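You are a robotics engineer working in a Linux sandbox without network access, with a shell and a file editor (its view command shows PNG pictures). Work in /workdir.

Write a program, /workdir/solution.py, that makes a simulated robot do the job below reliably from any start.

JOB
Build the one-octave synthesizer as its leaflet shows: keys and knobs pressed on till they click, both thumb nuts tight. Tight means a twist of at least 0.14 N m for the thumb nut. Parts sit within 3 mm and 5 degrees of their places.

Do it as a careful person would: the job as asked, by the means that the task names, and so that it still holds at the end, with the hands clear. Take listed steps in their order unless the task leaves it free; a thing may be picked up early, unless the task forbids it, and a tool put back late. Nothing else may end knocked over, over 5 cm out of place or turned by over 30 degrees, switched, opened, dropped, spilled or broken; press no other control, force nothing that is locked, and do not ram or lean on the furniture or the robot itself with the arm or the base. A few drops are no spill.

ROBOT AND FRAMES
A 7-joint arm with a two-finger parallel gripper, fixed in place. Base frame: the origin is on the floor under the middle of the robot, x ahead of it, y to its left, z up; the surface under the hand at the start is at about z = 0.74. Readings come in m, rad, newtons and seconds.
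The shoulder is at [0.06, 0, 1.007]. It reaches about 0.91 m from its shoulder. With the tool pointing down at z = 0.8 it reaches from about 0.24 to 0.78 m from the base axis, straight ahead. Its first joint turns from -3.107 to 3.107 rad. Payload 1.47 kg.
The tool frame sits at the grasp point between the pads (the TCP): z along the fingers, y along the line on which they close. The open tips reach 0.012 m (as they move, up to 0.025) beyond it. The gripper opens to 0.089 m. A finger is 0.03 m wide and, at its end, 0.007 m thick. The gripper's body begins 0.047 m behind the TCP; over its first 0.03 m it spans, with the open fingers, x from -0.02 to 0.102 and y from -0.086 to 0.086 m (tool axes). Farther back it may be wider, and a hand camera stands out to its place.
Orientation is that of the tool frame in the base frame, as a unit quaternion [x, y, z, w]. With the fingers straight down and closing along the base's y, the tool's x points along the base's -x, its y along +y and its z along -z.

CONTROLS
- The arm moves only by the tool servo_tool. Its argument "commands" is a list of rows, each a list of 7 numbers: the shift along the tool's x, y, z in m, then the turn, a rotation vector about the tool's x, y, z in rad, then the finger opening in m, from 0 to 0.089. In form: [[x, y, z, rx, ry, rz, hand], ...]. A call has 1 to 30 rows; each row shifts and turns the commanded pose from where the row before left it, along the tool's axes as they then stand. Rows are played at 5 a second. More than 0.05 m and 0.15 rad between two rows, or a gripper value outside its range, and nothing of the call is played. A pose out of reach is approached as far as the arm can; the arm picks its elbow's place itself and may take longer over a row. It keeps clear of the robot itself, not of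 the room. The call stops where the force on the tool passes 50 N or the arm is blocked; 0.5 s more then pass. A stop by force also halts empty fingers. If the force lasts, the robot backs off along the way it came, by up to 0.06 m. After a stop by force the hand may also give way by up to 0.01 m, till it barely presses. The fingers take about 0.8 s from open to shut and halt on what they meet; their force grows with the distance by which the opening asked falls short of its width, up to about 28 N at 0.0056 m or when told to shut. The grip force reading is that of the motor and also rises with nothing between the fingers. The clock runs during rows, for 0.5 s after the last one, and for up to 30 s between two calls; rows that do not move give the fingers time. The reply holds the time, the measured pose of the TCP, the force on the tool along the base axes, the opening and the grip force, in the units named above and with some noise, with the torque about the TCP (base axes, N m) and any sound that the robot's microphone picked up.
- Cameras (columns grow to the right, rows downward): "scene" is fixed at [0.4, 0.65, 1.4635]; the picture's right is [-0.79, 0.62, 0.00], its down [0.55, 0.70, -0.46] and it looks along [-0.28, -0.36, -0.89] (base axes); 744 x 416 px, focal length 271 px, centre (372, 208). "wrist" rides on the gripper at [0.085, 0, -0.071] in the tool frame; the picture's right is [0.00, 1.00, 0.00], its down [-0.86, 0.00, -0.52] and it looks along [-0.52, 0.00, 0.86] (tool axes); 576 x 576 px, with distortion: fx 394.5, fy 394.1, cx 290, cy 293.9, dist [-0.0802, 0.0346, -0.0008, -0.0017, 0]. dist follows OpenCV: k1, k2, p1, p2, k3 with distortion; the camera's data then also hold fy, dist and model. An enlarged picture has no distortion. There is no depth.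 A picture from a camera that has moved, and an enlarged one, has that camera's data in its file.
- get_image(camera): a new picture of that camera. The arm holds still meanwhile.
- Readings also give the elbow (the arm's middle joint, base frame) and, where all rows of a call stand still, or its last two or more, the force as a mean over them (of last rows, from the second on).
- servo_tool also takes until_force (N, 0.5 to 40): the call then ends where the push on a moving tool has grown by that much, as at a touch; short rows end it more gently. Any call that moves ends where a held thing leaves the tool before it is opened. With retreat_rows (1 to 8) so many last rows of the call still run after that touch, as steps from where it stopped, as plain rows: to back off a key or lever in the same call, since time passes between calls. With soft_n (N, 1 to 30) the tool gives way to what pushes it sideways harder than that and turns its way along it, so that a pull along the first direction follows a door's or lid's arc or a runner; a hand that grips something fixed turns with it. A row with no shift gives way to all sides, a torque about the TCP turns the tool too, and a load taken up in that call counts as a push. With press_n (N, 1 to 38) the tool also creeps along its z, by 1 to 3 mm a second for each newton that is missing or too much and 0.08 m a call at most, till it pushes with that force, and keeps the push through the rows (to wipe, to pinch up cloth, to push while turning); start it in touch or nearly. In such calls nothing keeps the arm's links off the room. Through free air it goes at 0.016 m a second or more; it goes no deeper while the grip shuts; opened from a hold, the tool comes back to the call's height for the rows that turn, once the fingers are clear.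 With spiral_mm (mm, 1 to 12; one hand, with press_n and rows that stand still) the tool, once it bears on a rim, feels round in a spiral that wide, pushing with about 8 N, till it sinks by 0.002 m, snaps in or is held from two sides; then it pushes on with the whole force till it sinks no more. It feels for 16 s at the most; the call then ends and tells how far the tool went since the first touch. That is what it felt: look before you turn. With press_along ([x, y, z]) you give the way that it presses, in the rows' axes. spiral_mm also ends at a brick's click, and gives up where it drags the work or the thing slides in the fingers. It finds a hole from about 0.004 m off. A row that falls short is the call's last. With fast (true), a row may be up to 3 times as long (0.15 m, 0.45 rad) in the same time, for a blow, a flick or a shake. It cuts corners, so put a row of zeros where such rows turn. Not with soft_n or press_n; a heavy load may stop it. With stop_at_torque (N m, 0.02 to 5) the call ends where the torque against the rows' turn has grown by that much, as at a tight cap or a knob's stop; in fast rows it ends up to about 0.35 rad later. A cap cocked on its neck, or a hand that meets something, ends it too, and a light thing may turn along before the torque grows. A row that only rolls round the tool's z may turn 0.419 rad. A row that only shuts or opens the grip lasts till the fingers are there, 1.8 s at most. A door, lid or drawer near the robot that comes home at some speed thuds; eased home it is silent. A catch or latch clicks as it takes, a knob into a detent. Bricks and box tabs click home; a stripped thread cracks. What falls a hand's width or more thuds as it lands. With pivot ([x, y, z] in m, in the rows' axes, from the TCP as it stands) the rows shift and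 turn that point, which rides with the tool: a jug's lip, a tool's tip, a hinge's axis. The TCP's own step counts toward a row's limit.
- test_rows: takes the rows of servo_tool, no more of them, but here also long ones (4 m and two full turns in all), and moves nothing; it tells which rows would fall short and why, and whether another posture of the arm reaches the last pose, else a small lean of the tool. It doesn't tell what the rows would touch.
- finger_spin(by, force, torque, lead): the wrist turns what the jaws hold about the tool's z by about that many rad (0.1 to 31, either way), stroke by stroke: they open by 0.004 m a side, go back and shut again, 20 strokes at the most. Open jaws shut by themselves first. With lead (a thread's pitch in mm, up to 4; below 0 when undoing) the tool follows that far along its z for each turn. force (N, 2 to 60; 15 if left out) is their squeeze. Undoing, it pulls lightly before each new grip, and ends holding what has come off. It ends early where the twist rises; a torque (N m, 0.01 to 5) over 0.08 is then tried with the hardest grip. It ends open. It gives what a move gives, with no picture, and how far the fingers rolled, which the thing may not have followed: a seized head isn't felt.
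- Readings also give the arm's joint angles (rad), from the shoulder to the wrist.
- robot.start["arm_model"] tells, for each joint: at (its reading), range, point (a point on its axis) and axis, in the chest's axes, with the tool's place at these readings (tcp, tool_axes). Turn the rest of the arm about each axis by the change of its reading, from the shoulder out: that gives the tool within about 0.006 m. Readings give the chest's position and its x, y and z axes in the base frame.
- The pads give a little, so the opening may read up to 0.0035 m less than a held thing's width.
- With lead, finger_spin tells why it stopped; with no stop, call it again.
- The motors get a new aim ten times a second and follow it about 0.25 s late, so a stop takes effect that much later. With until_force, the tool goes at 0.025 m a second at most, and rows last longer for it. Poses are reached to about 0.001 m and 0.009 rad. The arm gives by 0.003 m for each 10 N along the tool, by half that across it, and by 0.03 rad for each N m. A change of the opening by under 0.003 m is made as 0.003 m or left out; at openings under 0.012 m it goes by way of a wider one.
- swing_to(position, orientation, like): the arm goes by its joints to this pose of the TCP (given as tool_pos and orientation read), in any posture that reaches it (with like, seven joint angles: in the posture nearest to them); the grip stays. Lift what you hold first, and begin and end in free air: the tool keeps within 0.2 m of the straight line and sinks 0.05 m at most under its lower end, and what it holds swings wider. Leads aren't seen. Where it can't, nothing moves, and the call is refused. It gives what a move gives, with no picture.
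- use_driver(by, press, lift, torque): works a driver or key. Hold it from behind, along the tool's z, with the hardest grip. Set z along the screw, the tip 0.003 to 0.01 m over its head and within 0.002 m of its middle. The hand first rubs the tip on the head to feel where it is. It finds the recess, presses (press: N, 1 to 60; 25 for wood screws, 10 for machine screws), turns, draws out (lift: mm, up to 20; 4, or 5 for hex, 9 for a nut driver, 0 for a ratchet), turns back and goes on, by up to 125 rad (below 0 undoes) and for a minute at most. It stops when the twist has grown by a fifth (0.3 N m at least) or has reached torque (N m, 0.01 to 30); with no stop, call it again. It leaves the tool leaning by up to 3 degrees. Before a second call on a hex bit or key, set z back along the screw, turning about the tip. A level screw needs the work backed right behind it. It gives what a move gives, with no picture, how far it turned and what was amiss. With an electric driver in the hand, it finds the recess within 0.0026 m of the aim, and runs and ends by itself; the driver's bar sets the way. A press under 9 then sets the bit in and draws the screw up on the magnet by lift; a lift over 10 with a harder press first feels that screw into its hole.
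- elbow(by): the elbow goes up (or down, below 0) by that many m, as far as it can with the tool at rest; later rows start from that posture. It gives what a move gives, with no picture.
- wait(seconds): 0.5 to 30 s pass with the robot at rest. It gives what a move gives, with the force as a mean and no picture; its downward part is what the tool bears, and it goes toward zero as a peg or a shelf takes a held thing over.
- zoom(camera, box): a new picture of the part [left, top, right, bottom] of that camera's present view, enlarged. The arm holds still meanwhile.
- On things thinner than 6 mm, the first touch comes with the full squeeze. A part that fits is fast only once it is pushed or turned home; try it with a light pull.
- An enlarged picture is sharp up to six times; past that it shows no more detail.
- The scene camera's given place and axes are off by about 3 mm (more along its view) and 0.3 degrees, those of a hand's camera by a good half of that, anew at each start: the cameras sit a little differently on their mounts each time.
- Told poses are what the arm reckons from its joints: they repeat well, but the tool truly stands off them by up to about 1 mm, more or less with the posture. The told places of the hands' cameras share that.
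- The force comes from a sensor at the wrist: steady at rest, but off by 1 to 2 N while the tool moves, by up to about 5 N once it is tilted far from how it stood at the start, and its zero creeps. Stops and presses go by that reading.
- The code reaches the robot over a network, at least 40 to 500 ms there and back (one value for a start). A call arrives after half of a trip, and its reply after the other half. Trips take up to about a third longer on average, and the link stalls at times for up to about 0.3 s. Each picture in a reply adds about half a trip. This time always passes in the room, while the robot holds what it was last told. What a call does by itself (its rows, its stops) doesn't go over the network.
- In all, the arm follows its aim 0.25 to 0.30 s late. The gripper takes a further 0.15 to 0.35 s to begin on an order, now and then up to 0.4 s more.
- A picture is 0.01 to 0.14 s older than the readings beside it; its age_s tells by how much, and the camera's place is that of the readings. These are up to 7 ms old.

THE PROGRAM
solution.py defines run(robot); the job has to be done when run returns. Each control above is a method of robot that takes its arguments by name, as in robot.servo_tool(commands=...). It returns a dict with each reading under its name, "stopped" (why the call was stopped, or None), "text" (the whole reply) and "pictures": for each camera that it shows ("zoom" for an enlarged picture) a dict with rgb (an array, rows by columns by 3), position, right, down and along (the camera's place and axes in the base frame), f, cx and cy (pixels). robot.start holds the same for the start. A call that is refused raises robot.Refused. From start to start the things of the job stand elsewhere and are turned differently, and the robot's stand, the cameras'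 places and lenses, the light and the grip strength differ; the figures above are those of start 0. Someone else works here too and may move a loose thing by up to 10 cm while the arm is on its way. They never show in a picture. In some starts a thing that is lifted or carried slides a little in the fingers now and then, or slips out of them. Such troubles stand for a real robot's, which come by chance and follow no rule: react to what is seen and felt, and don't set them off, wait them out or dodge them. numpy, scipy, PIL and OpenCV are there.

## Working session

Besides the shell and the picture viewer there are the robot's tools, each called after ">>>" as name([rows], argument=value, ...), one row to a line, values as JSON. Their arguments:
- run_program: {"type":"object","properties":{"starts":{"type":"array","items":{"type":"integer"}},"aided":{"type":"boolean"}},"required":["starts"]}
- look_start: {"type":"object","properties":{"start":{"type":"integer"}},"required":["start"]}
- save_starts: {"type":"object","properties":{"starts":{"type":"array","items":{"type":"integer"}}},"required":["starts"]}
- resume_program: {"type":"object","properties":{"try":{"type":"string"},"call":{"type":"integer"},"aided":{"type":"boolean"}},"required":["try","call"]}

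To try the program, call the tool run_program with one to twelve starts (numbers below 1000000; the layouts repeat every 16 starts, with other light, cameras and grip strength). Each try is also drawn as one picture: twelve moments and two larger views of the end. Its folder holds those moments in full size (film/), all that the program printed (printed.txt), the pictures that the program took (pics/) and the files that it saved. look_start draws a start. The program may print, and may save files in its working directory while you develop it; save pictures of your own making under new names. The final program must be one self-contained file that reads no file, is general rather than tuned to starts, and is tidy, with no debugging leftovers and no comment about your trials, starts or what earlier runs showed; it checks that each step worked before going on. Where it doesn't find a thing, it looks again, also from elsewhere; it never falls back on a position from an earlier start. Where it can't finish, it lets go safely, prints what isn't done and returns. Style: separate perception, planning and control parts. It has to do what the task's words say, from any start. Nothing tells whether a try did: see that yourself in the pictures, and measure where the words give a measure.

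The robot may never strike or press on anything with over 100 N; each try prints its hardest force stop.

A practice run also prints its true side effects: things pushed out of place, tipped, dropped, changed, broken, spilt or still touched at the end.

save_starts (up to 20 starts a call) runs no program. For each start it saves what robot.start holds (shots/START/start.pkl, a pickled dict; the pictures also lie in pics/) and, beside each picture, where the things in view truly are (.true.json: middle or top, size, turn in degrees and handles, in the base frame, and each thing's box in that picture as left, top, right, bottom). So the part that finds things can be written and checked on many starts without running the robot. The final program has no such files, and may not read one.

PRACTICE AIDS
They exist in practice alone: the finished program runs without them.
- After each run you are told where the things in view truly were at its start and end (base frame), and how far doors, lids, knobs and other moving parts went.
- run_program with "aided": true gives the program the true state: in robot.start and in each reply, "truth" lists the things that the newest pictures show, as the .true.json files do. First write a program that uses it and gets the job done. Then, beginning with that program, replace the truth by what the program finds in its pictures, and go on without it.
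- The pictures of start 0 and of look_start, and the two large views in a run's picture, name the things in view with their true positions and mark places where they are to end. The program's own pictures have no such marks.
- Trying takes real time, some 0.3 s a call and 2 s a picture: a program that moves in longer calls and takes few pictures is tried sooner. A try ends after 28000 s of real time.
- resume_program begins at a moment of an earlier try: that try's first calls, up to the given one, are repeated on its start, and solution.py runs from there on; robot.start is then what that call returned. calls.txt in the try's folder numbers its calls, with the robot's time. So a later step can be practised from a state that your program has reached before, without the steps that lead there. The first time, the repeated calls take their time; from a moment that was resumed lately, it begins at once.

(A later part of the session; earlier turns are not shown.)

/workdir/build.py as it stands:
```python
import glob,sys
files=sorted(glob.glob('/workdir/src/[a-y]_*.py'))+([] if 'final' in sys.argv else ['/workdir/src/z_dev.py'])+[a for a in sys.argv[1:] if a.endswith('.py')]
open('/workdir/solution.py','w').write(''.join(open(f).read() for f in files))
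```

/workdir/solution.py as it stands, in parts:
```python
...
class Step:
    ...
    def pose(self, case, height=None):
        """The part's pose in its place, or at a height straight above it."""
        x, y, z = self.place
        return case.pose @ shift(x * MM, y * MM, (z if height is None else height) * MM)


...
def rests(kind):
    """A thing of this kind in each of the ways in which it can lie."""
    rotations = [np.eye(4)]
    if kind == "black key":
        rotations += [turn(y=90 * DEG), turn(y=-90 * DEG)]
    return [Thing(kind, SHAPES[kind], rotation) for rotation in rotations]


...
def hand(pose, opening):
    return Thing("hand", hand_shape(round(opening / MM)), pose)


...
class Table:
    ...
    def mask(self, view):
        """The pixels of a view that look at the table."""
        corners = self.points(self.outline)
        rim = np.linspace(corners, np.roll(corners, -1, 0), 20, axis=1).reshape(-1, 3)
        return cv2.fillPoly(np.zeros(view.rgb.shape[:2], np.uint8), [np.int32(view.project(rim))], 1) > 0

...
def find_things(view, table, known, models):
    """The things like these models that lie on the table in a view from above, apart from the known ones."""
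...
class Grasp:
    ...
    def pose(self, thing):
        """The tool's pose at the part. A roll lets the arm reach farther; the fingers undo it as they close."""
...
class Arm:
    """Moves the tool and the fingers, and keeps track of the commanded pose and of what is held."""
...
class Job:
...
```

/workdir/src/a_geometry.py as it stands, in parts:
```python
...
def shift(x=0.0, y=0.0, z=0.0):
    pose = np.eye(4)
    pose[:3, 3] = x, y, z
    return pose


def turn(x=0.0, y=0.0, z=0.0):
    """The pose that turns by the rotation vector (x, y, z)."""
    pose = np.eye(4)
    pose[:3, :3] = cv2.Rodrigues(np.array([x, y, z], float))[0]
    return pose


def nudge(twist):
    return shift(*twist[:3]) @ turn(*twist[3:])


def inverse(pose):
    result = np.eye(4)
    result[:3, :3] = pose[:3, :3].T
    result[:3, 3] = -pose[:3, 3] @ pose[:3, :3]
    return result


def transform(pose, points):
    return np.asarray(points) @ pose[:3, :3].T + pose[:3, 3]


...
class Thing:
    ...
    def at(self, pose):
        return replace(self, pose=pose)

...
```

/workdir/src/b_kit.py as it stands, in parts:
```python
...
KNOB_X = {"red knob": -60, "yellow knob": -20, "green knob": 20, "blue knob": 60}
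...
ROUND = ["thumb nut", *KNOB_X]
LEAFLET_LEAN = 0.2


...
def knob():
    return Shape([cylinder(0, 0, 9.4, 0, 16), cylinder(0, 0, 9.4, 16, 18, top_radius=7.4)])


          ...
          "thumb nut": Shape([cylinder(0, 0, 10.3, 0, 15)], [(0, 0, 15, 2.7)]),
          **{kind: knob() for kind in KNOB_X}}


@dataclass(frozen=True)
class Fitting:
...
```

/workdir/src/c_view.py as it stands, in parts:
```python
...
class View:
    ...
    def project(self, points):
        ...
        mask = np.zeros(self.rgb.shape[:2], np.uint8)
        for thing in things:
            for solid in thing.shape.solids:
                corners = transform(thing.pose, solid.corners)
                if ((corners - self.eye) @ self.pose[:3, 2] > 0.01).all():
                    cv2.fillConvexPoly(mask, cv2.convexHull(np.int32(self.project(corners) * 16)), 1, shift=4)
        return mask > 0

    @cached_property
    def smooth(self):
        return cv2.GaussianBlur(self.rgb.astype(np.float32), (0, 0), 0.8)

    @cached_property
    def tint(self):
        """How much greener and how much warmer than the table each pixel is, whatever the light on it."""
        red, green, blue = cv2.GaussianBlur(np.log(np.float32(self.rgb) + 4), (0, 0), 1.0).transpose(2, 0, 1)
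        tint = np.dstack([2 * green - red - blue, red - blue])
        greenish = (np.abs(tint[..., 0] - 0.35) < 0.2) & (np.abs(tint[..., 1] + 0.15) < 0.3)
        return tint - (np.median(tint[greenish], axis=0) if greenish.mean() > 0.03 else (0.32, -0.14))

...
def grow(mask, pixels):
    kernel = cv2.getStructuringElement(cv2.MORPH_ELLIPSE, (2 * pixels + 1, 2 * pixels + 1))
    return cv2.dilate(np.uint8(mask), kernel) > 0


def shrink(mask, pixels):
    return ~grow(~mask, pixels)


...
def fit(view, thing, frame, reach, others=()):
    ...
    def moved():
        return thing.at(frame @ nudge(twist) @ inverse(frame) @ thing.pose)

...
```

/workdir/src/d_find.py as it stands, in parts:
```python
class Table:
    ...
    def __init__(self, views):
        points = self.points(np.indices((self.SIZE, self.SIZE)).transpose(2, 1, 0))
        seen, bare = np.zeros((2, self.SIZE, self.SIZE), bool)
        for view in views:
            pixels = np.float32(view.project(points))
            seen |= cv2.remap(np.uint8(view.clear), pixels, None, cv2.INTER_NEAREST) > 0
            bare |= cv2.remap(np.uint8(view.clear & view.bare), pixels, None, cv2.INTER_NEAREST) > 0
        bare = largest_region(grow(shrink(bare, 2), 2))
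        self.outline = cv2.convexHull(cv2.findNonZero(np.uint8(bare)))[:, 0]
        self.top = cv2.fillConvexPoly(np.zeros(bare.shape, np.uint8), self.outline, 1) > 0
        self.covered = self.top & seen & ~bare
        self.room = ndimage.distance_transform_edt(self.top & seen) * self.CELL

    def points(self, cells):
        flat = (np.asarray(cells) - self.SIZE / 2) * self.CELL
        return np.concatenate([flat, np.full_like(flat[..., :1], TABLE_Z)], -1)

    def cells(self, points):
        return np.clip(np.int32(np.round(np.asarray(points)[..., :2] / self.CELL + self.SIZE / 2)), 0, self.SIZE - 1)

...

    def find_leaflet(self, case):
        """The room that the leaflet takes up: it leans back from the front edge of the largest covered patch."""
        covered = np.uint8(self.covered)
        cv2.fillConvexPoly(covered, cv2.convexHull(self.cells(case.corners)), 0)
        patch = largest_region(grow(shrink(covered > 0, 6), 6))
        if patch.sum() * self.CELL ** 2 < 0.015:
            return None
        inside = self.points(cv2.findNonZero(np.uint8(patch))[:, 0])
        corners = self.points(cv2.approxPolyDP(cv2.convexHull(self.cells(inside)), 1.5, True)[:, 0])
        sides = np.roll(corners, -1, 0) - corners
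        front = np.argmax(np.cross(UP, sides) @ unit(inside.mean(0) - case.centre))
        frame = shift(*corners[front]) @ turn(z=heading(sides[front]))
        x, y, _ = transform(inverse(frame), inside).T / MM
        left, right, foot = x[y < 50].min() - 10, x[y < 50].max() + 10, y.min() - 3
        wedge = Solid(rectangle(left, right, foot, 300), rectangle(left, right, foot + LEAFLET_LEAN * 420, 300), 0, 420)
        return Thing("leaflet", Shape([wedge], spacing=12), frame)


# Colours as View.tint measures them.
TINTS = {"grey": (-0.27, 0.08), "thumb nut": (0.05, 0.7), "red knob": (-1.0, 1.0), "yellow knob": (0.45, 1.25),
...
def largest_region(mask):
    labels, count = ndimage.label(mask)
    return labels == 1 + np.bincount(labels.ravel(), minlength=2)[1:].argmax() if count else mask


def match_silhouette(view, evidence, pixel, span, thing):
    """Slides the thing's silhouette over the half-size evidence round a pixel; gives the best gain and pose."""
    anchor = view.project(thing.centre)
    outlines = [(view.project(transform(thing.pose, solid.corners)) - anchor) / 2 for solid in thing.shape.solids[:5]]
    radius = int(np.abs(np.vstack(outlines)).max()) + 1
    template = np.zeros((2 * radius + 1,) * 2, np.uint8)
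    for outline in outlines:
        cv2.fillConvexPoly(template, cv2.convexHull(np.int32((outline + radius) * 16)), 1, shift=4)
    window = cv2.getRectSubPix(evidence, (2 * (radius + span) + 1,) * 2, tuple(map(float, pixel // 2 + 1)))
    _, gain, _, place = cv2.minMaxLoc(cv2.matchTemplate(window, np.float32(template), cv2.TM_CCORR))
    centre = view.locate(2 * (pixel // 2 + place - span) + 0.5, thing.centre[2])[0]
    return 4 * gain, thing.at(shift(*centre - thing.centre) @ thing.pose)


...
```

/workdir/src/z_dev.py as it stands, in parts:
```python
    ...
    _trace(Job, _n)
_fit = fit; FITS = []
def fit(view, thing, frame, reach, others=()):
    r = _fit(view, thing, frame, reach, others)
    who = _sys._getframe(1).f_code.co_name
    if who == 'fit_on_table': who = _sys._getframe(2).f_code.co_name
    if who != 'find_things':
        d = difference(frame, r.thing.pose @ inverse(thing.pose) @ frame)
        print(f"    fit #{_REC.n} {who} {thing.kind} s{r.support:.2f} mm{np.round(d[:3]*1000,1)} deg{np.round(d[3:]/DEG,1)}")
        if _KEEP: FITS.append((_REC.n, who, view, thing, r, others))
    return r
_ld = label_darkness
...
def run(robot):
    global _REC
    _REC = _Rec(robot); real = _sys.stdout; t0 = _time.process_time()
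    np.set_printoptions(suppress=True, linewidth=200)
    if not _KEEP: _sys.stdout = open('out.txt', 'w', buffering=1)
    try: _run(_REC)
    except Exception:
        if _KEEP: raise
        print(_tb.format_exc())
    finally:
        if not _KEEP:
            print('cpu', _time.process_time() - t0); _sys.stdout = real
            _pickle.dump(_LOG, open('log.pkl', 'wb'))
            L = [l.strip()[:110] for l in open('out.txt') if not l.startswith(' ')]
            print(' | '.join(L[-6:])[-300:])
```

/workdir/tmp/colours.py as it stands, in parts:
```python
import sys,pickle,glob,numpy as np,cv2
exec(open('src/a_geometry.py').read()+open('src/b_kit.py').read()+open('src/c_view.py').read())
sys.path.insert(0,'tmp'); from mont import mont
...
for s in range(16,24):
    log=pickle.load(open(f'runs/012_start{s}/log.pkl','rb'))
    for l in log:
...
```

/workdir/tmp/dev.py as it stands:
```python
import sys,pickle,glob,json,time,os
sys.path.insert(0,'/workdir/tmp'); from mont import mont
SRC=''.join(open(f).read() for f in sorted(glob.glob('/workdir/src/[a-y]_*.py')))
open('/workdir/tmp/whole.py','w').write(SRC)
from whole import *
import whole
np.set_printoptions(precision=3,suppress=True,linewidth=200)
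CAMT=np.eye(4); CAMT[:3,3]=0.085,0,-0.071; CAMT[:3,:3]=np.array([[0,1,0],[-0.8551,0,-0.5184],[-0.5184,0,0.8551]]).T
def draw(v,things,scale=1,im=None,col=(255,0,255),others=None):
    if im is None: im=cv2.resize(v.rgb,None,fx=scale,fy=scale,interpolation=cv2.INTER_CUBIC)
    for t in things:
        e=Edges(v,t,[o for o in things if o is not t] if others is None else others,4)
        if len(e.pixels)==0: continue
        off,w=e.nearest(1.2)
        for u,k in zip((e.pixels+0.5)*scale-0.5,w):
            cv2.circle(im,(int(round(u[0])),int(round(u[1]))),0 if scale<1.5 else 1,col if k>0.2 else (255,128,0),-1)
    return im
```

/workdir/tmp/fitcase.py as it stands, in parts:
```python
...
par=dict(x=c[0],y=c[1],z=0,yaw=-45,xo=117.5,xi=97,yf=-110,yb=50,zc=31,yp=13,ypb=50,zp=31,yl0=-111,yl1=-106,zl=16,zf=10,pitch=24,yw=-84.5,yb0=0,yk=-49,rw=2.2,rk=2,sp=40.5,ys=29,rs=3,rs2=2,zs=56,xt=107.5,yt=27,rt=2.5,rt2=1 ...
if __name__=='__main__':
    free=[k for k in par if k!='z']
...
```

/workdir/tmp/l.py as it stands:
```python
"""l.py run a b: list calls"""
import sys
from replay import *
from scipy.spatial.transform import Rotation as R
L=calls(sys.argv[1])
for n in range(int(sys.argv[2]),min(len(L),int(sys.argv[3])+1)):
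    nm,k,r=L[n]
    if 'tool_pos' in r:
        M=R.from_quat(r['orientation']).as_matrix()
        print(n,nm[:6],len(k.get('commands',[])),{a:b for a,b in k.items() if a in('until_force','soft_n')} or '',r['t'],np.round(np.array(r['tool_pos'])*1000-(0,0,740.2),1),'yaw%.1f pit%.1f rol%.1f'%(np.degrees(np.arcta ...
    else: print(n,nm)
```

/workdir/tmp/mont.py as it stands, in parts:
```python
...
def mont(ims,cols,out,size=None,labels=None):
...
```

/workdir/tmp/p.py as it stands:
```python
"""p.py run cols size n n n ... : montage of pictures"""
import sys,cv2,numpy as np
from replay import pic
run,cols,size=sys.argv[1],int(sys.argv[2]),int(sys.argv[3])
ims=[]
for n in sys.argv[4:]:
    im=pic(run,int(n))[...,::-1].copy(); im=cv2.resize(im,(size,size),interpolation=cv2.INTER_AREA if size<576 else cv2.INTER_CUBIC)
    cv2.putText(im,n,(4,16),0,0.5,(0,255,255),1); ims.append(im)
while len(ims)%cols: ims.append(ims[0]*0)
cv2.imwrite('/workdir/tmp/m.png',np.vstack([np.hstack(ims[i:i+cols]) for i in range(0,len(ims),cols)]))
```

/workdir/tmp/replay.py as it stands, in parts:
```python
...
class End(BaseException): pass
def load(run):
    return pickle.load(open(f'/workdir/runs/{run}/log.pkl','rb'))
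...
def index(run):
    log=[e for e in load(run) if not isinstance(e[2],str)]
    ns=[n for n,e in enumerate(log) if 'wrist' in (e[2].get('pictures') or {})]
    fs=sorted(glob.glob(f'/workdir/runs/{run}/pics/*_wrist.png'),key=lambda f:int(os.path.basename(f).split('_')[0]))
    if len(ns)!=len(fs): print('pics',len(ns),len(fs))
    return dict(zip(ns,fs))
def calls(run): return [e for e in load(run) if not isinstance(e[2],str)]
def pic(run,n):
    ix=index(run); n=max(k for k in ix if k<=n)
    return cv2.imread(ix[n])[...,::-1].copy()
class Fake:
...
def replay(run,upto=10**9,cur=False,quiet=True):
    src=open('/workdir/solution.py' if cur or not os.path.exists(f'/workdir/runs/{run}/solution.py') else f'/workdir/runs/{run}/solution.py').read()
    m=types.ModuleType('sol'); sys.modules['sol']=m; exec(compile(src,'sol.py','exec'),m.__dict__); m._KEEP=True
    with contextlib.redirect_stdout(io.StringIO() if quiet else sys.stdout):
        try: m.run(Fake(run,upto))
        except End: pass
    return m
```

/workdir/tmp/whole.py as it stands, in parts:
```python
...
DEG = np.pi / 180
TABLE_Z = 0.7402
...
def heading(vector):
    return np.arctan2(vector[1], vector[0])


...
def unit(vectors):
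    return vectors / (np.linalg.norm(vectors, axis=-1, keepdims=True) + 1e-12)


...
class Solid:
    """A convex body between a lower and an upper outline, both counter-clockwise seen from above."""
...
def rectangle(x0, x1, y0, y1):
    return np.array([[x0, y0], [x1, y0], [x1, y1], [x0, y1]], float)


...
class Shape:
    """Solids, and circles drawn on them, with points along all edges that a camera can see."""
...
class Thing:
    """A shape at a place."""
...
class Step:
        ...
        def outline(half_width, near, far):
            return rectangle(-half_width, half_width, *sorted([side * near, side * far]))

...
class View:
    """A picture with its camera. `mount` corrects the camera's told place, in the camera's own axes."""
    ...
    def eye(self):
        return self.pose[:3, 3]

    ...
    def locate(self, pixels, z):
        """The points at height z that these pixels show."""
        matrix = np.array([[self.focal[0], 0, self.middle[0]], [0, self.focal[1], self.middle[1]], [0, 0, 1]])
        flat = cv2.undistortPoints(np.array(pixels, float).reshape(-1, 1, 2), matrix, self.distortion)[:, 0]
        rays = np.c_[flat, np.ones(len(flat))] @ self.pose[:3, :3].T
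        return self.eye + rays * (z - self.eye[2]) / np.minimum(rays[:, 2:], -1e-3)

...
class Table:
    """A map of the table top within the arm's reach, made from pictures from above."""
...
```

View /workdir/tmp/m.png

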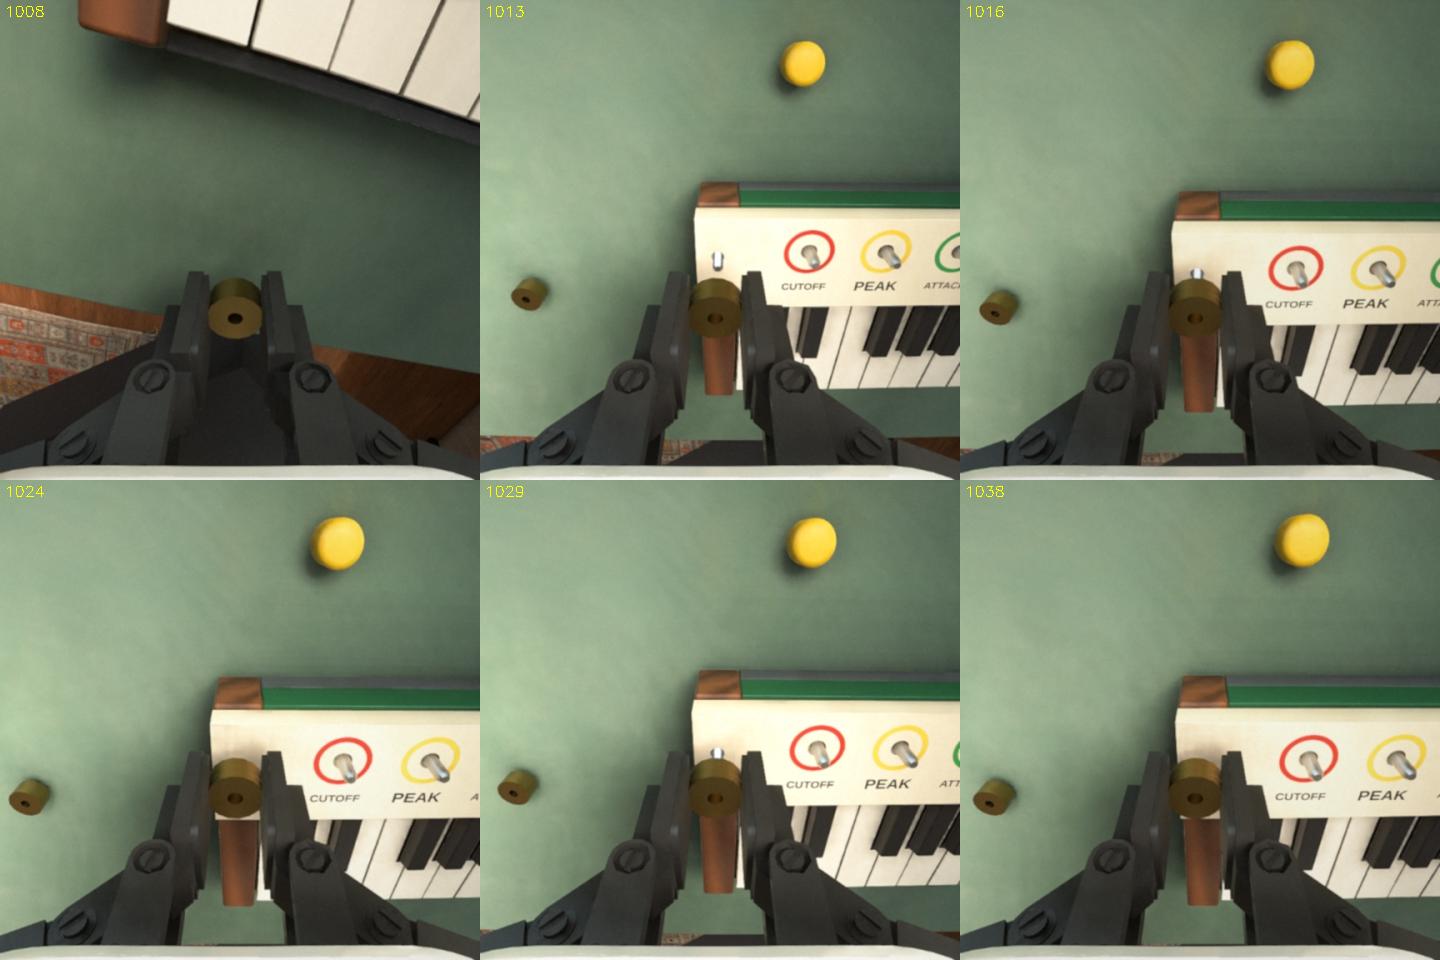

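```bash
cd /workdir && python3 - <<'E'
s=open('src/a_geometry.py').read()
s=s.replace('''def transform(pose, points):''','''def trued(pose):
    """The pose without the rounding errors that pile up in a rotation matrix."""
    return shift(*pose[:3, 3]) @ turn(*Rotation.from_matrix(pose[:3, :3]).as_rotvec())


def transform(pose, points):''')
open('src/a_geometry.py','w').write(s)
s=open('src/c_view.py').read()
s=s.replace("return thing.at(frame @ nudge(twist) @ inverse(frame) @ thing.pose)","return thing.at(trued(frame @ nudge(twist) @ inverse(frame) @ thing.pose))")
open('src/c_view.py','w').write(s)
s=open('src/z_dev.py').read()
s=s.replace('''        if _KEEP: FITS.append((_REC.n, who, view, thing, r, others))
''','''        _DUMP.append(dict(n=_REC.n, who=who, view=_pv(view), thing=_pt(thing), out=_pt(r.thing), support=r.support, frame=frame, reach=reach, others=[_pt(o) for o in others]))
''')
s=s.replace('''_fit = fit; FITS = []''','''_DUMP = []
def _pt(t): return (t.kind, len(t.shape.solids), t.pose, [s.drawing for s in t.shape.solids] if t.kind == 'leaflet' else None)
def _pv(v): return dict(n=v.n, mount=inverse(v.told) @ v.pose, hand=v.hand.pose, opening=v.opening)
_look = Arm.look
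def _look2(self):
    v = _look(self); v.n = _REC.n; v.opening = max(self.width, 0); return v
Arm.look = _look2
_ts = Job.take_stock
def _ts2(self, views, *a):
    before = [_pt(t) for t in self.world.loose]
    r = _ts(self, views, *a); w = self.world
    if not any(d['who'] == 'table' for d in _DUMP): _DUMP.append(dict(who='table', n=0, table={k: v for k, v in w.table.__dict__.items()}))
    _DUMP.append(dict(n=_REC.n, who='stock', views=[_pv(v) for v in views], before=before, loose=[_pt(t) for t in w.loose], fixtures=[_pt(t) for t in w.fixtures], done=self.done))
    print('    stock', len(w.loose), 'of', 20 - self.done); return r
Job.take_stock = _ts2
_fit = fit''')
s=s.replace("_pickle.dump(_LOG, open('log.pkl', 'wb'))","_pickle.dump(_LOG, open('log.pkl', 'wb')); _pickle.dump(_DUMP, open('dump.pkl', 'wb'))")
open('src/z_dev.py','w').write(s)
E
cat > tmp/t8.py <<'E'
from replay import *
from dev import draw,mont
src=open('/workdir/runs/016_start0/solution.py').read()
m=types.ModuleType('sol'); sys.modules['sol']=m; exec(compile(src,'sol.py','exec'),m.__dict__); m._KEEP=True
out=[]
def ts(self,views):
    models=[x for k in m.SHAPES if k!='case' for x in m.rests(k)]
    for v in views:
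        f=m.find_things(v,self.world.table,self.world.fixtures,models)
        im=draw(v,[r.thing for r in f]+self.world.fixtures)
        for r in f:
            u=np.int32(v.project(r.thing.centre)); cv2.putText(im,r.thing.kind[:3]+'%.2f'%r.support,tuple(u),0,0.6,(0,0,255),2)
        cs,_=cv2.findContours(np.uint8(self.world.table.mask(v)),0,1); cv2.drawContours(im,cs,-1,(0,255,255),1)
        out.append(im)
    raise End()
m.Job.take_stock=ts
with contextlib.redirect_stdout(io.StringIO()):
    try: m.run(Fake('016_start0',1000))
    except End: pass
mont(out,4,'tmp/m.png',400)
E
python3 tmp/t8.py
```

```text
(no output)
```

View /workdir/tmp/m.png

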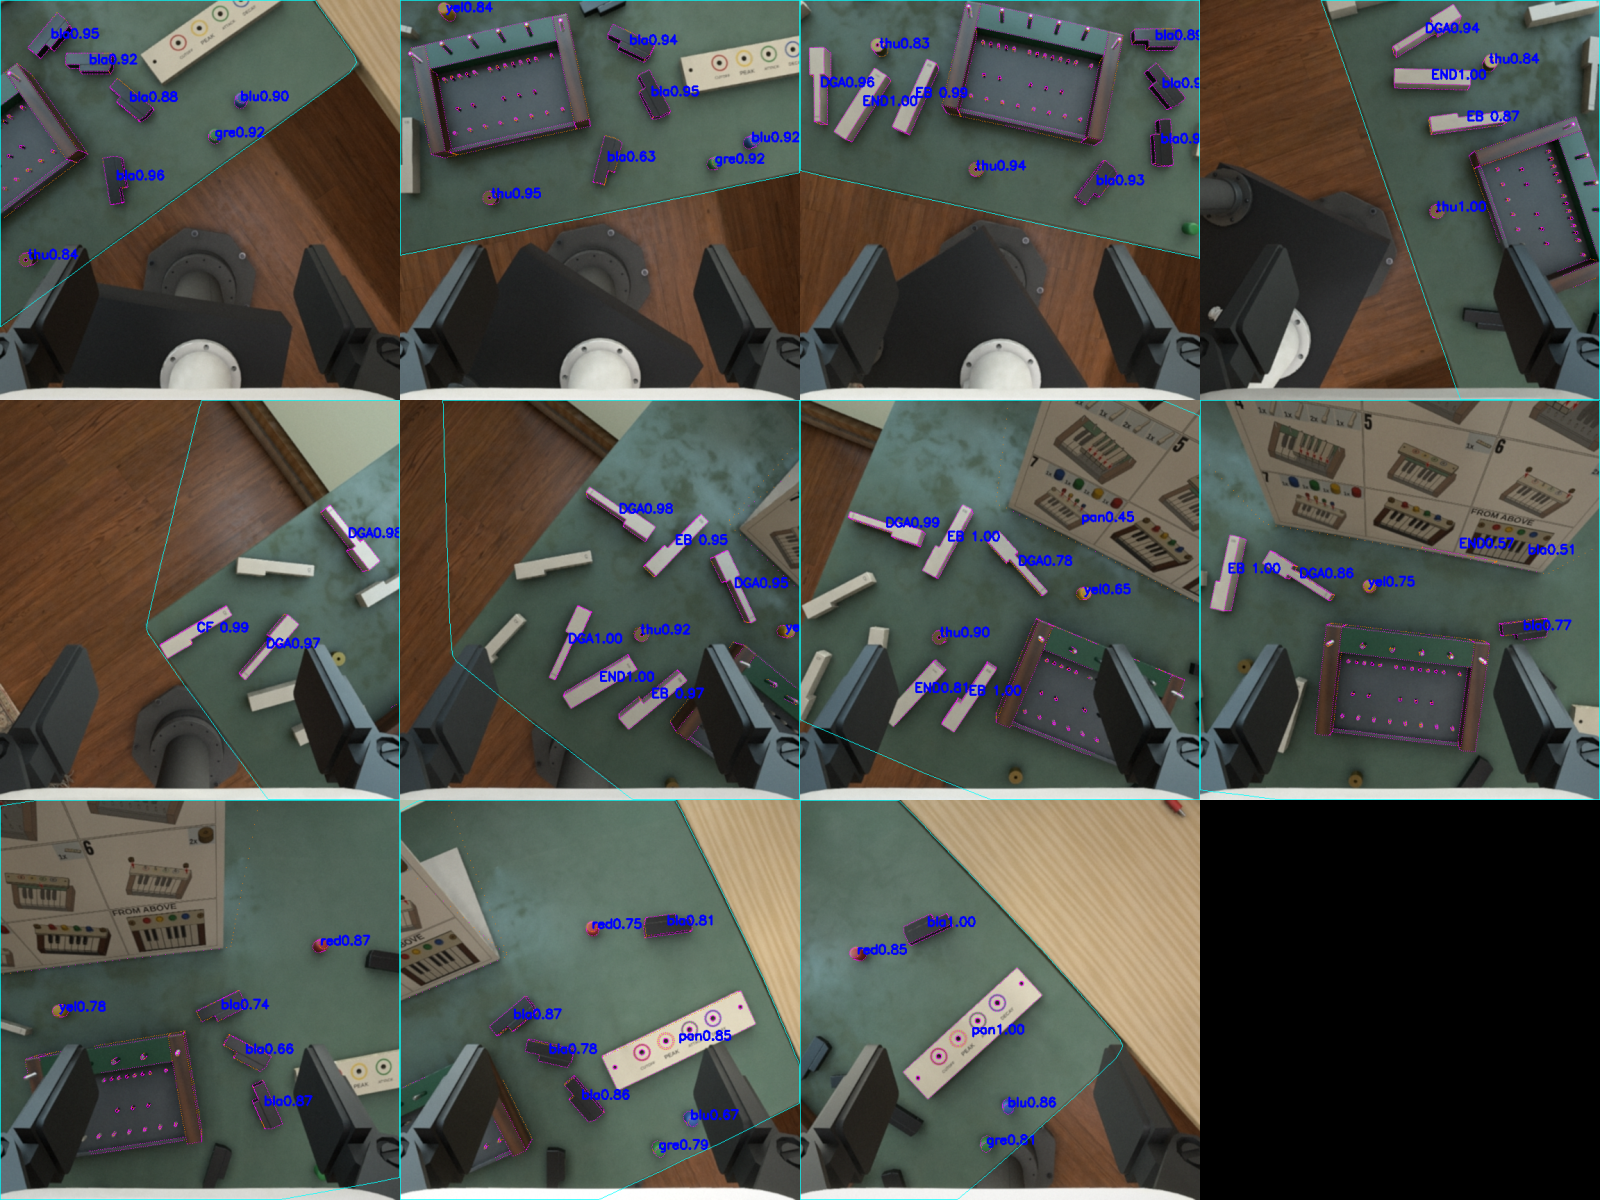

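```bash
cd /workdir && python3 - <<'E'
import sys; sys.path.insert(0,'tmp')
from replay import *
print(sorted(index('016_start0'))[:26])
E
python3 tmp/p.py 016_start0 3 480 4 7 10 13 16 19
```

```text
[0, 4, 7, 10, 13, 16, 19, 22, 25, 28, 31, 34, 37, 41, 44, 47, 50, 53, 56, 59, 62, 65, 68, 71, 75, 81]
```

View /workdir/tmp/m.png

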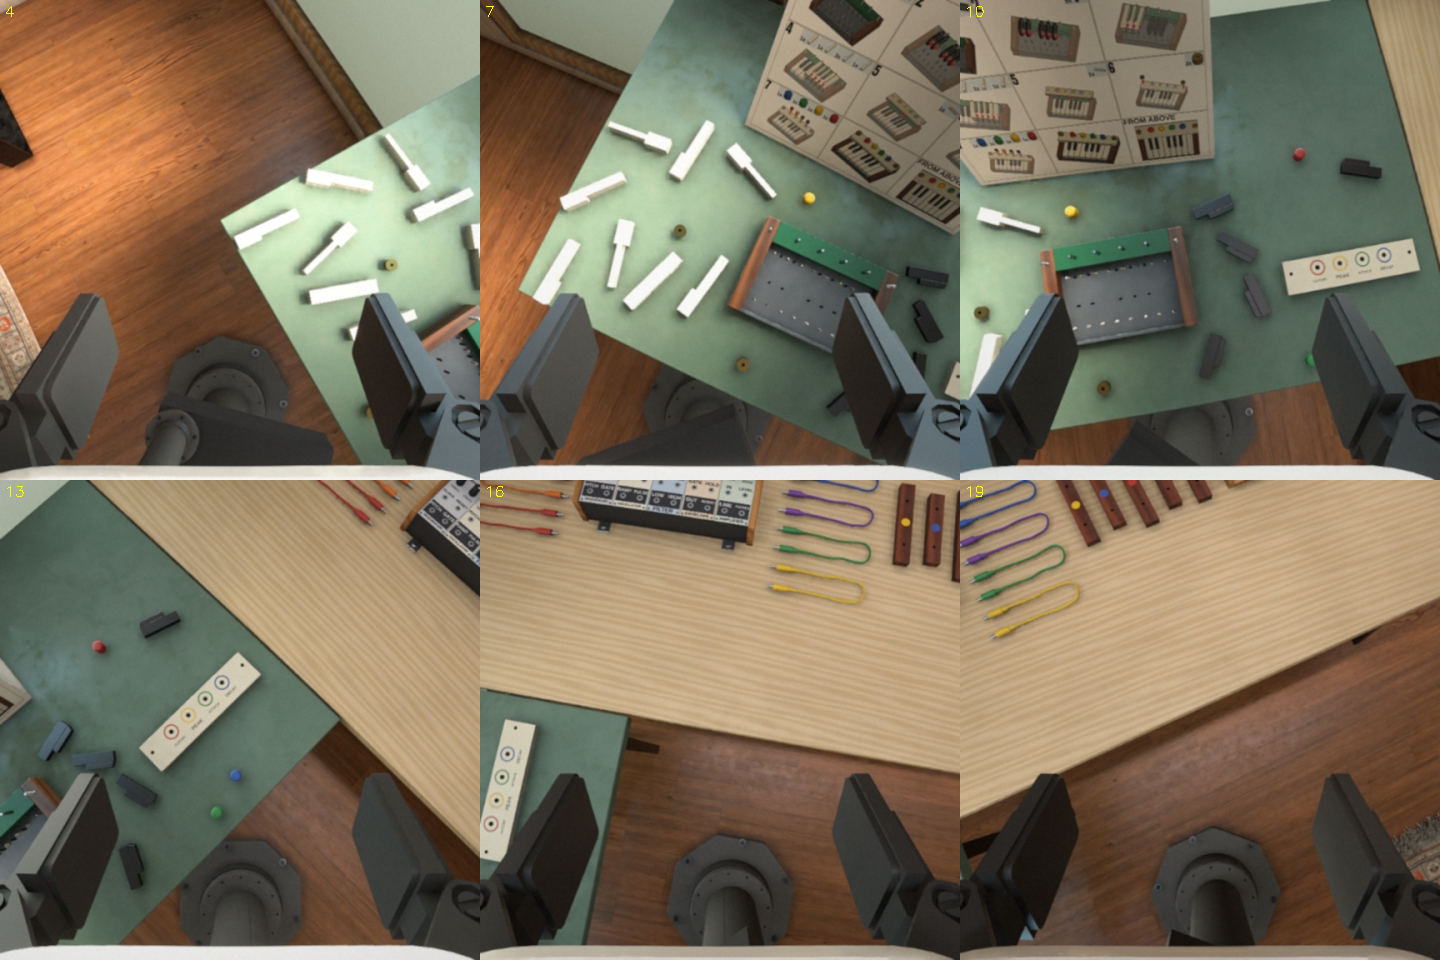

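```bash
cd /workdir && cat > tmp/t9.py <<'E'
from dev import *
from replay import *
run='016_start0'; L=calls(run); mount=nudge(np.array([2.9,1.2,-3.3,-3.3,-1.6,0])*1e-3)
V={n:View(dict(L[n][2]['pictures']['wrist'],rgb=pic(run,n)),mount) for n in (7,10,59,62,65)}
sift=cv2.SIFT_create(); K={n:sift.detectAndCompute(cv2.cvtColor(v.rgb,cv2.COLOR_RGB2GRAY),None) for n,v in V.items()}
P=[]
for a in V:
  for b in V:
    if a<b:
        for m1,m2 in cv2.BFMatcher().knnMatch(K[a][1],K[b][1],k=2):
            if m1.distance<0.75*m2.distance:
                r1=unit(V[a].locate(K[a][0][m1.queryIdx].pt,0)[0]-V[a].eye); r2=unit(V[b].locate(K[b][0][m1.trainIdx].pt,0)[0]-V[b].eye)
                t=np.linalg.lstsq(np.c_[r1,-r2],V[b].eye-V[a].eye,rcond=None)[0]
                p,q=V[a].eye+t[0]*r1,V[b].eye+t[1]*r2
                if np.linalg.norm(p-q)<0.002 and p[2]>0.79: P.append(p)
P=np.array(P); case=shift(0.37506,0.38909,TABLE_Z)@turn(z=-45*DEG)
Q=transform(inverse(case),P)*1000; Q=Q[Q[:,1]>100]
A=np.c_[np.ones(len(Q)),Q[:,0],Q[:,2]]
for _ in range(5):
    c=np.linalg.lstsq(A,Q[:,1],rcond=None)[0]; e=np.abs(A@c-Q[:,1]); k=e<max(2,2.5*np.median(e)); A,Q=A[k],Q[k]
print(len(Q),c,Q.min(0),Q.max(0))
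# rectify
xs=np.arange(-350,350,1.); zs=np.arange(480,-20,-1.); X,Z=np.meshgrid(xs,zs); W=transform(case,np.stack([X,c[0]+c[1]*X+c[2]*Z,Z],-1)/1000)
st=pickle.load(open('shots/0/start.pkl','rb')); vs=View(st['pictures']['scene'],np.eye(4))
ims=[cv2.remap(v.rgb,np.float32(v.project(W)),None,1) for v in (V[10],vs)]
mont(ims+[vs.rgb],3,'tmp/m.png',560)
E
python3 tmp/t9.py
```

```text
287 [175.158  -0.063   0.578] [-207.966  195.119   49.959] [168.518 273.257 160.658]
```

View /workdir/tmp/m.png

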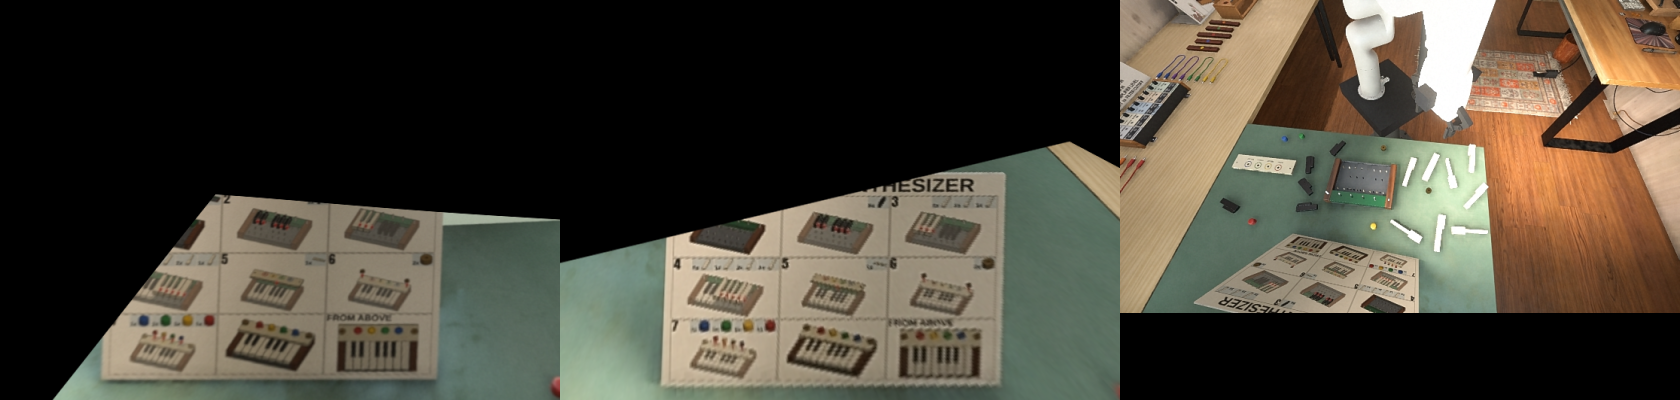

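```bash
cd /workdir
python3 - <<'E'
s=open('/workdir/src/c_view.py').read()
old=s[s.index("        greenish = (np.abs"):s.index("    @cached_property\n    def bare")]
new='''        pixels = np.indices(self.size // 8).reshape(2, -1).T * 8
        samples = tint[tuple(pixels.T[::-1])]
        near = np.linalg.norm(self.locate(pixels, TABLE_Z)[:, :2], axis=1) < 0.8
        greenish = near & (np.abs(samples - (0.35, -0.15)) < (0.2, 0.3)).all(1)
        return tint - (np.median(samples[greenish], axis=0) if greenish.mean() > 0.03 else (0.32, -0.14))

'''
s=s.replace(old,new)
open('/workdir/src/c_view.py','w').write(s)
s=open('/workdir/src/d_find.py').read()
old=s[s.index("        seen, bare = np.zeros((2"):s.index("    def points(self, cells)")]
new='''        seen, bare = np.zeros((2, self.SIZE, self.SIZE), int)
        for view in views:
            pixels = np.float32(view.project(points))
            light = np.log(view.smooth.mean(2) + 10)
            even = cv2.morphologyEx(light, cv2.MORPH_GRADIENT, np.ones((5, 5))) < 0.2
            seen += cv2.remap(np.uint8(view.clear), pixels, None, cv2.INTER_NEAREST)
            bare += cv2.remap(np.uint8(view.clear & view.bare & even), pixels, None, cv2.INTER_NEAREST)
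        surface = grow(largest_region(shrink(2 * bare > seen, 2)), 3)
        self.outline = cv2.convexHull(cv2.findNonZero(np.uint8(surface)))[:, 0]
        self.top = cv2.fillConvexPoly(np.zeros(seen.shape, np.uint8), self.outline, 1) > 0
        self.bare = self.top & grow(bare > 0, 1)
        self.covered = self.top & (seen > 0) & ~self.bare
        self.room = ndimage.distance_transform_edt(self.top) * self.CELL

'''
s=s.replace(old,new)
old=s[s.index("    def find_leaflet"):s.index("# Colours as View.tint")]
new='''    def find_leaflet(self, case):
        """The leaflet stands where its footprint is covered and has bare table before it and beside it."""
        covered = cv2.fillConvexPoly(np.uint8(self.covered), cv2.convexHull(self.cells(case.corners)), 0)
        x, y = np.meshgrid(*[np.arange(-55, 56) * self.CELL] * 2)
        best, best_score = None, 0.015 / self.CELL ** 2
        for yaw in heading(case.pose[:3, 0]) + np.arange(-60, 60, 1.5) * DEG:
            across, behind = np.abs(x * np.cos(yaw) + y * np.sin(yaw)), y * np.cos(yaw) - x * np.sin(yaw)
            footprint = (across < 0.21) & (behind > 0) & (behind < 0.1)
            border = (across < 0.23) & (behind > -0.02) & (behind < 0.1) & ~footprint
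            score = (cv2.filter2D(np.float32(covered), -1, np.float32(footprint) - border)
                     - 2 * cv2.filter2D(np.float32(self.bare), -1, np.float32(footprint) - 0.25 * border))
            _, top, _, cell = cv2.minMaxLoc(score)
            if top > best_score:
                best, best_score = Thing("leaflet", LEAFLET, shift(*self.points(cell)) @ turn(z=yaw)), top
        return best


'''
s=s.replace(old,new)
open('/workdir/src/d_find.py','w').write(s)
s=open('/workdir/src/b_kit.py').read()
s=s.replace("LEAFLET_LEAN = 0.2\n","")
s=s.replace('''          **{kind: knob() for kind in KNOB_X}}
''','''          **{kind: knob() for kind in KNOB_X}}
# The room that the leaflet takes up; it leans back from the line y = 0.
LEAFLET = Shape([Solid(rectangle(-220, 220, -8, 200), rectangle(-220, 220, 148, 200), 0, 270)], spacing=12)
''')
open('/workdir/src/b_kit.py','w').write(s)
E
sed -n 1,30p tmp/t2.py
```

```text
from dev import *
ims=[]; feats={}
KINDS=[k for k in SHAPES if k!='case']
for s in eval(sys.argv[1]):
    log=pickle.load(open(glob.glob(f'runs/01?_start{s}/log.pkl')[0],'rb'))
    vs=[]; truth={}
    for l in log:
        v=View(l['pic'],np.eye(4)); v.hand=hand(v.told@inverse(CAMT),0.089); vs.append(v)
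        for t in l['r']['truth']: truth[tuple(t['centre'])]=t
    t0=time.time(); T=Table(vs)
    cs=[f for v in vs for f in find_things(v,T,[],['case'])]
    c=max(cs,key=lambda f:f.support).thing; L=T.find_leaflet(c)
    allf=[]
    for v in vs:
        if T.mask(v).mean()<0.1: continue
        fs=[f for f in find_things(v,T,[c]+[L]*bool(L),KINDS) if f.seen>0.85]; allf+=fs
        im=draw(v,[f.thing for f in fs])
        for f in fs:
            u=v.project(f.thing.centre); txt=f.thing.kind[:3]+' %.2f'%f.support
            cf=colour_features(v,f.thing)
            if cf is not None: feats.setdefault(f.thing.kind,[]).append(np.r_[cf,f.support])
            cv2.putText(im,txt,(int(u[0])-20,int(u[1])),0,0.42,(0,0,255) if 'key' in f.thing.kind and 'bl' not in txt else (255,255,0),1,cv2.LINE_AA)
        ims.append(im[:480])
    groups=[]
    for f in allf:
        for g in groups:
            if np.linalg.norm(g[0].thing.centre[:2]-f.thing.centre[:2])<0.015: g.append(f); break
        else: groups.append([f])
    bad=[[(f.thing.kind,round(f.support,2),round(heading(f.thing.pose[:,1])/DEG),round(f.thing.pose[2,0])) for f in g] for g in groups if len({f.thing.kind for f in g})>1 or (g[0].thing.kind not in ROUND+['END key'] and max(gap(g[0].thing.pose,f.thing.pose)[1] for f in g)>0.1)]
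    from collections import Counter
```

```bash
cd /workdir && cat > tmp/t10.py <<'E'
from dev import *
import replay as R
ims=[]
def views_old(s):
    log=pickle.load(open(glob.glob(f'runs/012_start{s}/log.pkl')[0],'rb')); vs=[]
    for l in log:
        v=View(l['pic'],np.eye(4)); v.hand=hand(v.told@inverse(CAMT),0.089); vs.append(v)
    return vs
def views_new(run,k=6):
    L=R.calls(run); vs=[]
    for n in sorted(R.index(run))[1:k+1]:
        v=View(dict(L[n][2]['pictures']['wrist'],rgb=R.pic(run,n)),np.eye(4)); v.hand=hand(v.told@inverse(CAMT),0.089); vs.append(v)
    return vs
def ortho(vs,T,c,L):
    pts=T.points(np.indices((T.SIZE,T.SIZE)).transpose(2,1,0)); acc=np.zeros((440,440,3)); cnt=np.zeros((440,440,1))+1e-6
    for v in vs:
        p=np.float32(v.project(pts)); k=cv2.remap(np.uint8(v.clear),p,None,0)[...,None]; acc+=k*cv2.remap(v.rgb,p,None,1); cnt+=k
    im=np.uint8(acc/cnt).copy(); cv2.polylines(im,[T.outline],True,(0,255,255),1)
    for t in (c,L):
        if t: cv2.polylines(im,[cv2.convexHull(T.cells(t.corners))],True,(255,0,255),1)
    return im[::-1][20:380,150:440]
if __name__=='__main__':
  for vs in [views_old(s) for s in range(16,24)]+[views_new('016_start0')]:
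    t0=time.time(); T=Table(vs); t1=time.time()
    c=max([f for v in vs for f in find_things(v,T,[],rests('case'))],key=lambda f:f.support); t2=time.time()
    L=T.find_leaflet(c.thing); print(round(c.support,2),L and np.round((inverse(c.thing.pose)@L.pose)[:2,3],3),L and round(heading((inverse(c.thing.pose)@L.pose)[:3,0])/DEG),np.round([t1-t0,t2-t1,time.time()-t2],1))
    ims.append(ortho(vs,T,c.thing,L))
  mont(ims,5,'tmp/m.png')
E
python3 tmp/t10.py
```

```text
Traceback (most recent call last):
  File "/workdir/tmp/t10.py", line 25, in <module>
    c=max([f for v in vs for f in find_things(v,T,[],rests('case'))],key=lambda f:f.support); t2=time.time()
ValueError: max() iterable argument is empty
```

View /workdir/tmp/m.png

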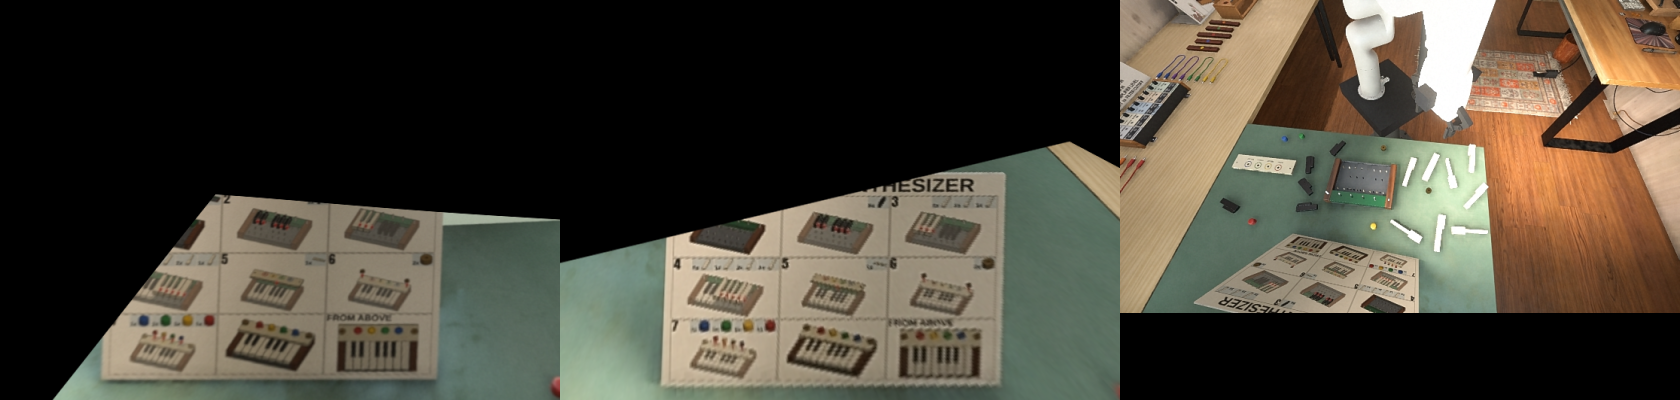

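```bash
cd /workdir && python3 - <<'E'
s=open('/workdir/src/d_find.py').read()
s=s.replace('''        surface = grow(largest_region(shrink(2 * bare > seen, 2)), 3)
''','''        labels, _ = ndimage.label(shrink(2 * bare > seen, 2))
        near = np.bincount(labels[np.linalg.norm(points[..., :2], axis=2) < 0.75])
        surface = grow(np.isin(labels, 1 + np.nonzero(near[1:] > 0.05 * near[1:].max(initial=0))[0]), 3)
''')
open('/workdir/src/d_find.py','w').write(s)
E
rm tmp/m.png; python3 tmp/t10.py
```

```text
0.89 [-0.013  0.181] -3 [0.5 3.8 1.8]
0.92 [0.079 0.177] 2 [0.5 4.2 1.8]
0.89 [0.101 0.181] 0 [0.4 3.7 1.6]
0.93 [0.061 0.174] 0 [0.4 3.7 1.5]
0.88 [0.008 0.187] -12 [0.4 5.2 1.8]
0.81 [-0.004  0.185] 0 [0.4 3.6 1.8]
0.89 [0.008 0.183] -4 [0.4 4.2 1.4]
0.85 [-0.054  0.187] 12 [0.3 2.3 1.3]
0.79 [-0.014  0.181] -3 [0.3 3.3 1.3]
```

View /workdir/tmp/m.png

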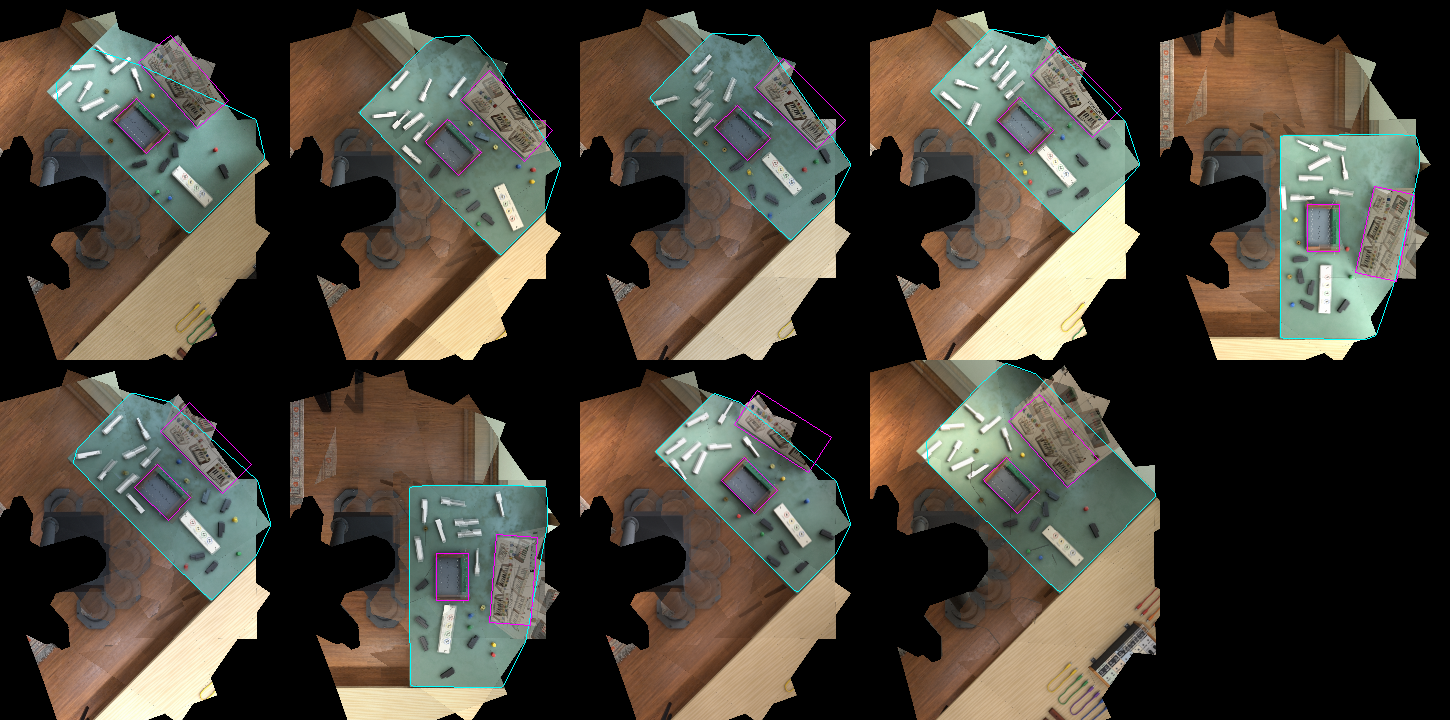

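```bash
cd /workdir && python3 - <<'E'
s=open('/workdir/src/d_find.py').read()
s=s.replace('''        self.outline = cv2.convexHull(cv2.findNonZero(np.uint8(surface)))[:, 0]
''','''        self.outline = bounding_rectangle(cv2.findNonZero(np.uint8(surface)))
''')
s=s.replace('''def match_silhouette(''','''def bounding_rectangle(cells):
    """The corners of the rectangle round the cells that runs along most of their outline."""
    hull = cv2.convexHull(cells)[:, 0]
    rim = np.linspace(hull, np.roll(hull, -1, 0), 20, axis=1).reshape(-1, 2)
    lengths = np.linalg.norm(np.roll(rim, -1, 0) - rim, axis=1)

    def along(angle):
        local = rim @ turn(z=angle)[:2, :2]
        return lengths @ np.exp(-np.minimum(local - local.min(0), local.max(0) - local).min(1))

    axes = turn(z=max(np.arange(0, 90, 0.25) * DEG, key=along))[:2, :2]
    (x0, y0), (x1, y1) = (hull @ axes).min(0), (hull @ axes).max(0)
    return np.int32(np.round(rectangle(x0, x1, y0, y1) @ axes.T))


def match_silhouette(''')
open('/workdir/src/d_find.py','w').write(s)
E
rm tmp/m.png; python3 tmp/t10.py
```

```text
0.89 [-0.013  0.181] -3 [0.3 3.5 1.7]
0.92 [0.079 0.177] 2 [0.5 4.  1.8]
0.89 [0.101 0.181] 0 [0.5 2.9 1.8]
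0.93 [0.061 0.174] 0 [0.5 3.8 1.7]
0.88 [0.008 0.187] -12 [0.5 5.6 1.6]
0.81 [-0.004  0.185] 0 [0.5 3.8 1.7]
0.89 [0.008 0.183] -4 [0.4 6.6 1.7]
0.85 [-0.061  0.187] 10 [0.3 3.3 1.7]
0.79 [-0.014  0.181] -3 [0.4 4.1 1.8]
```

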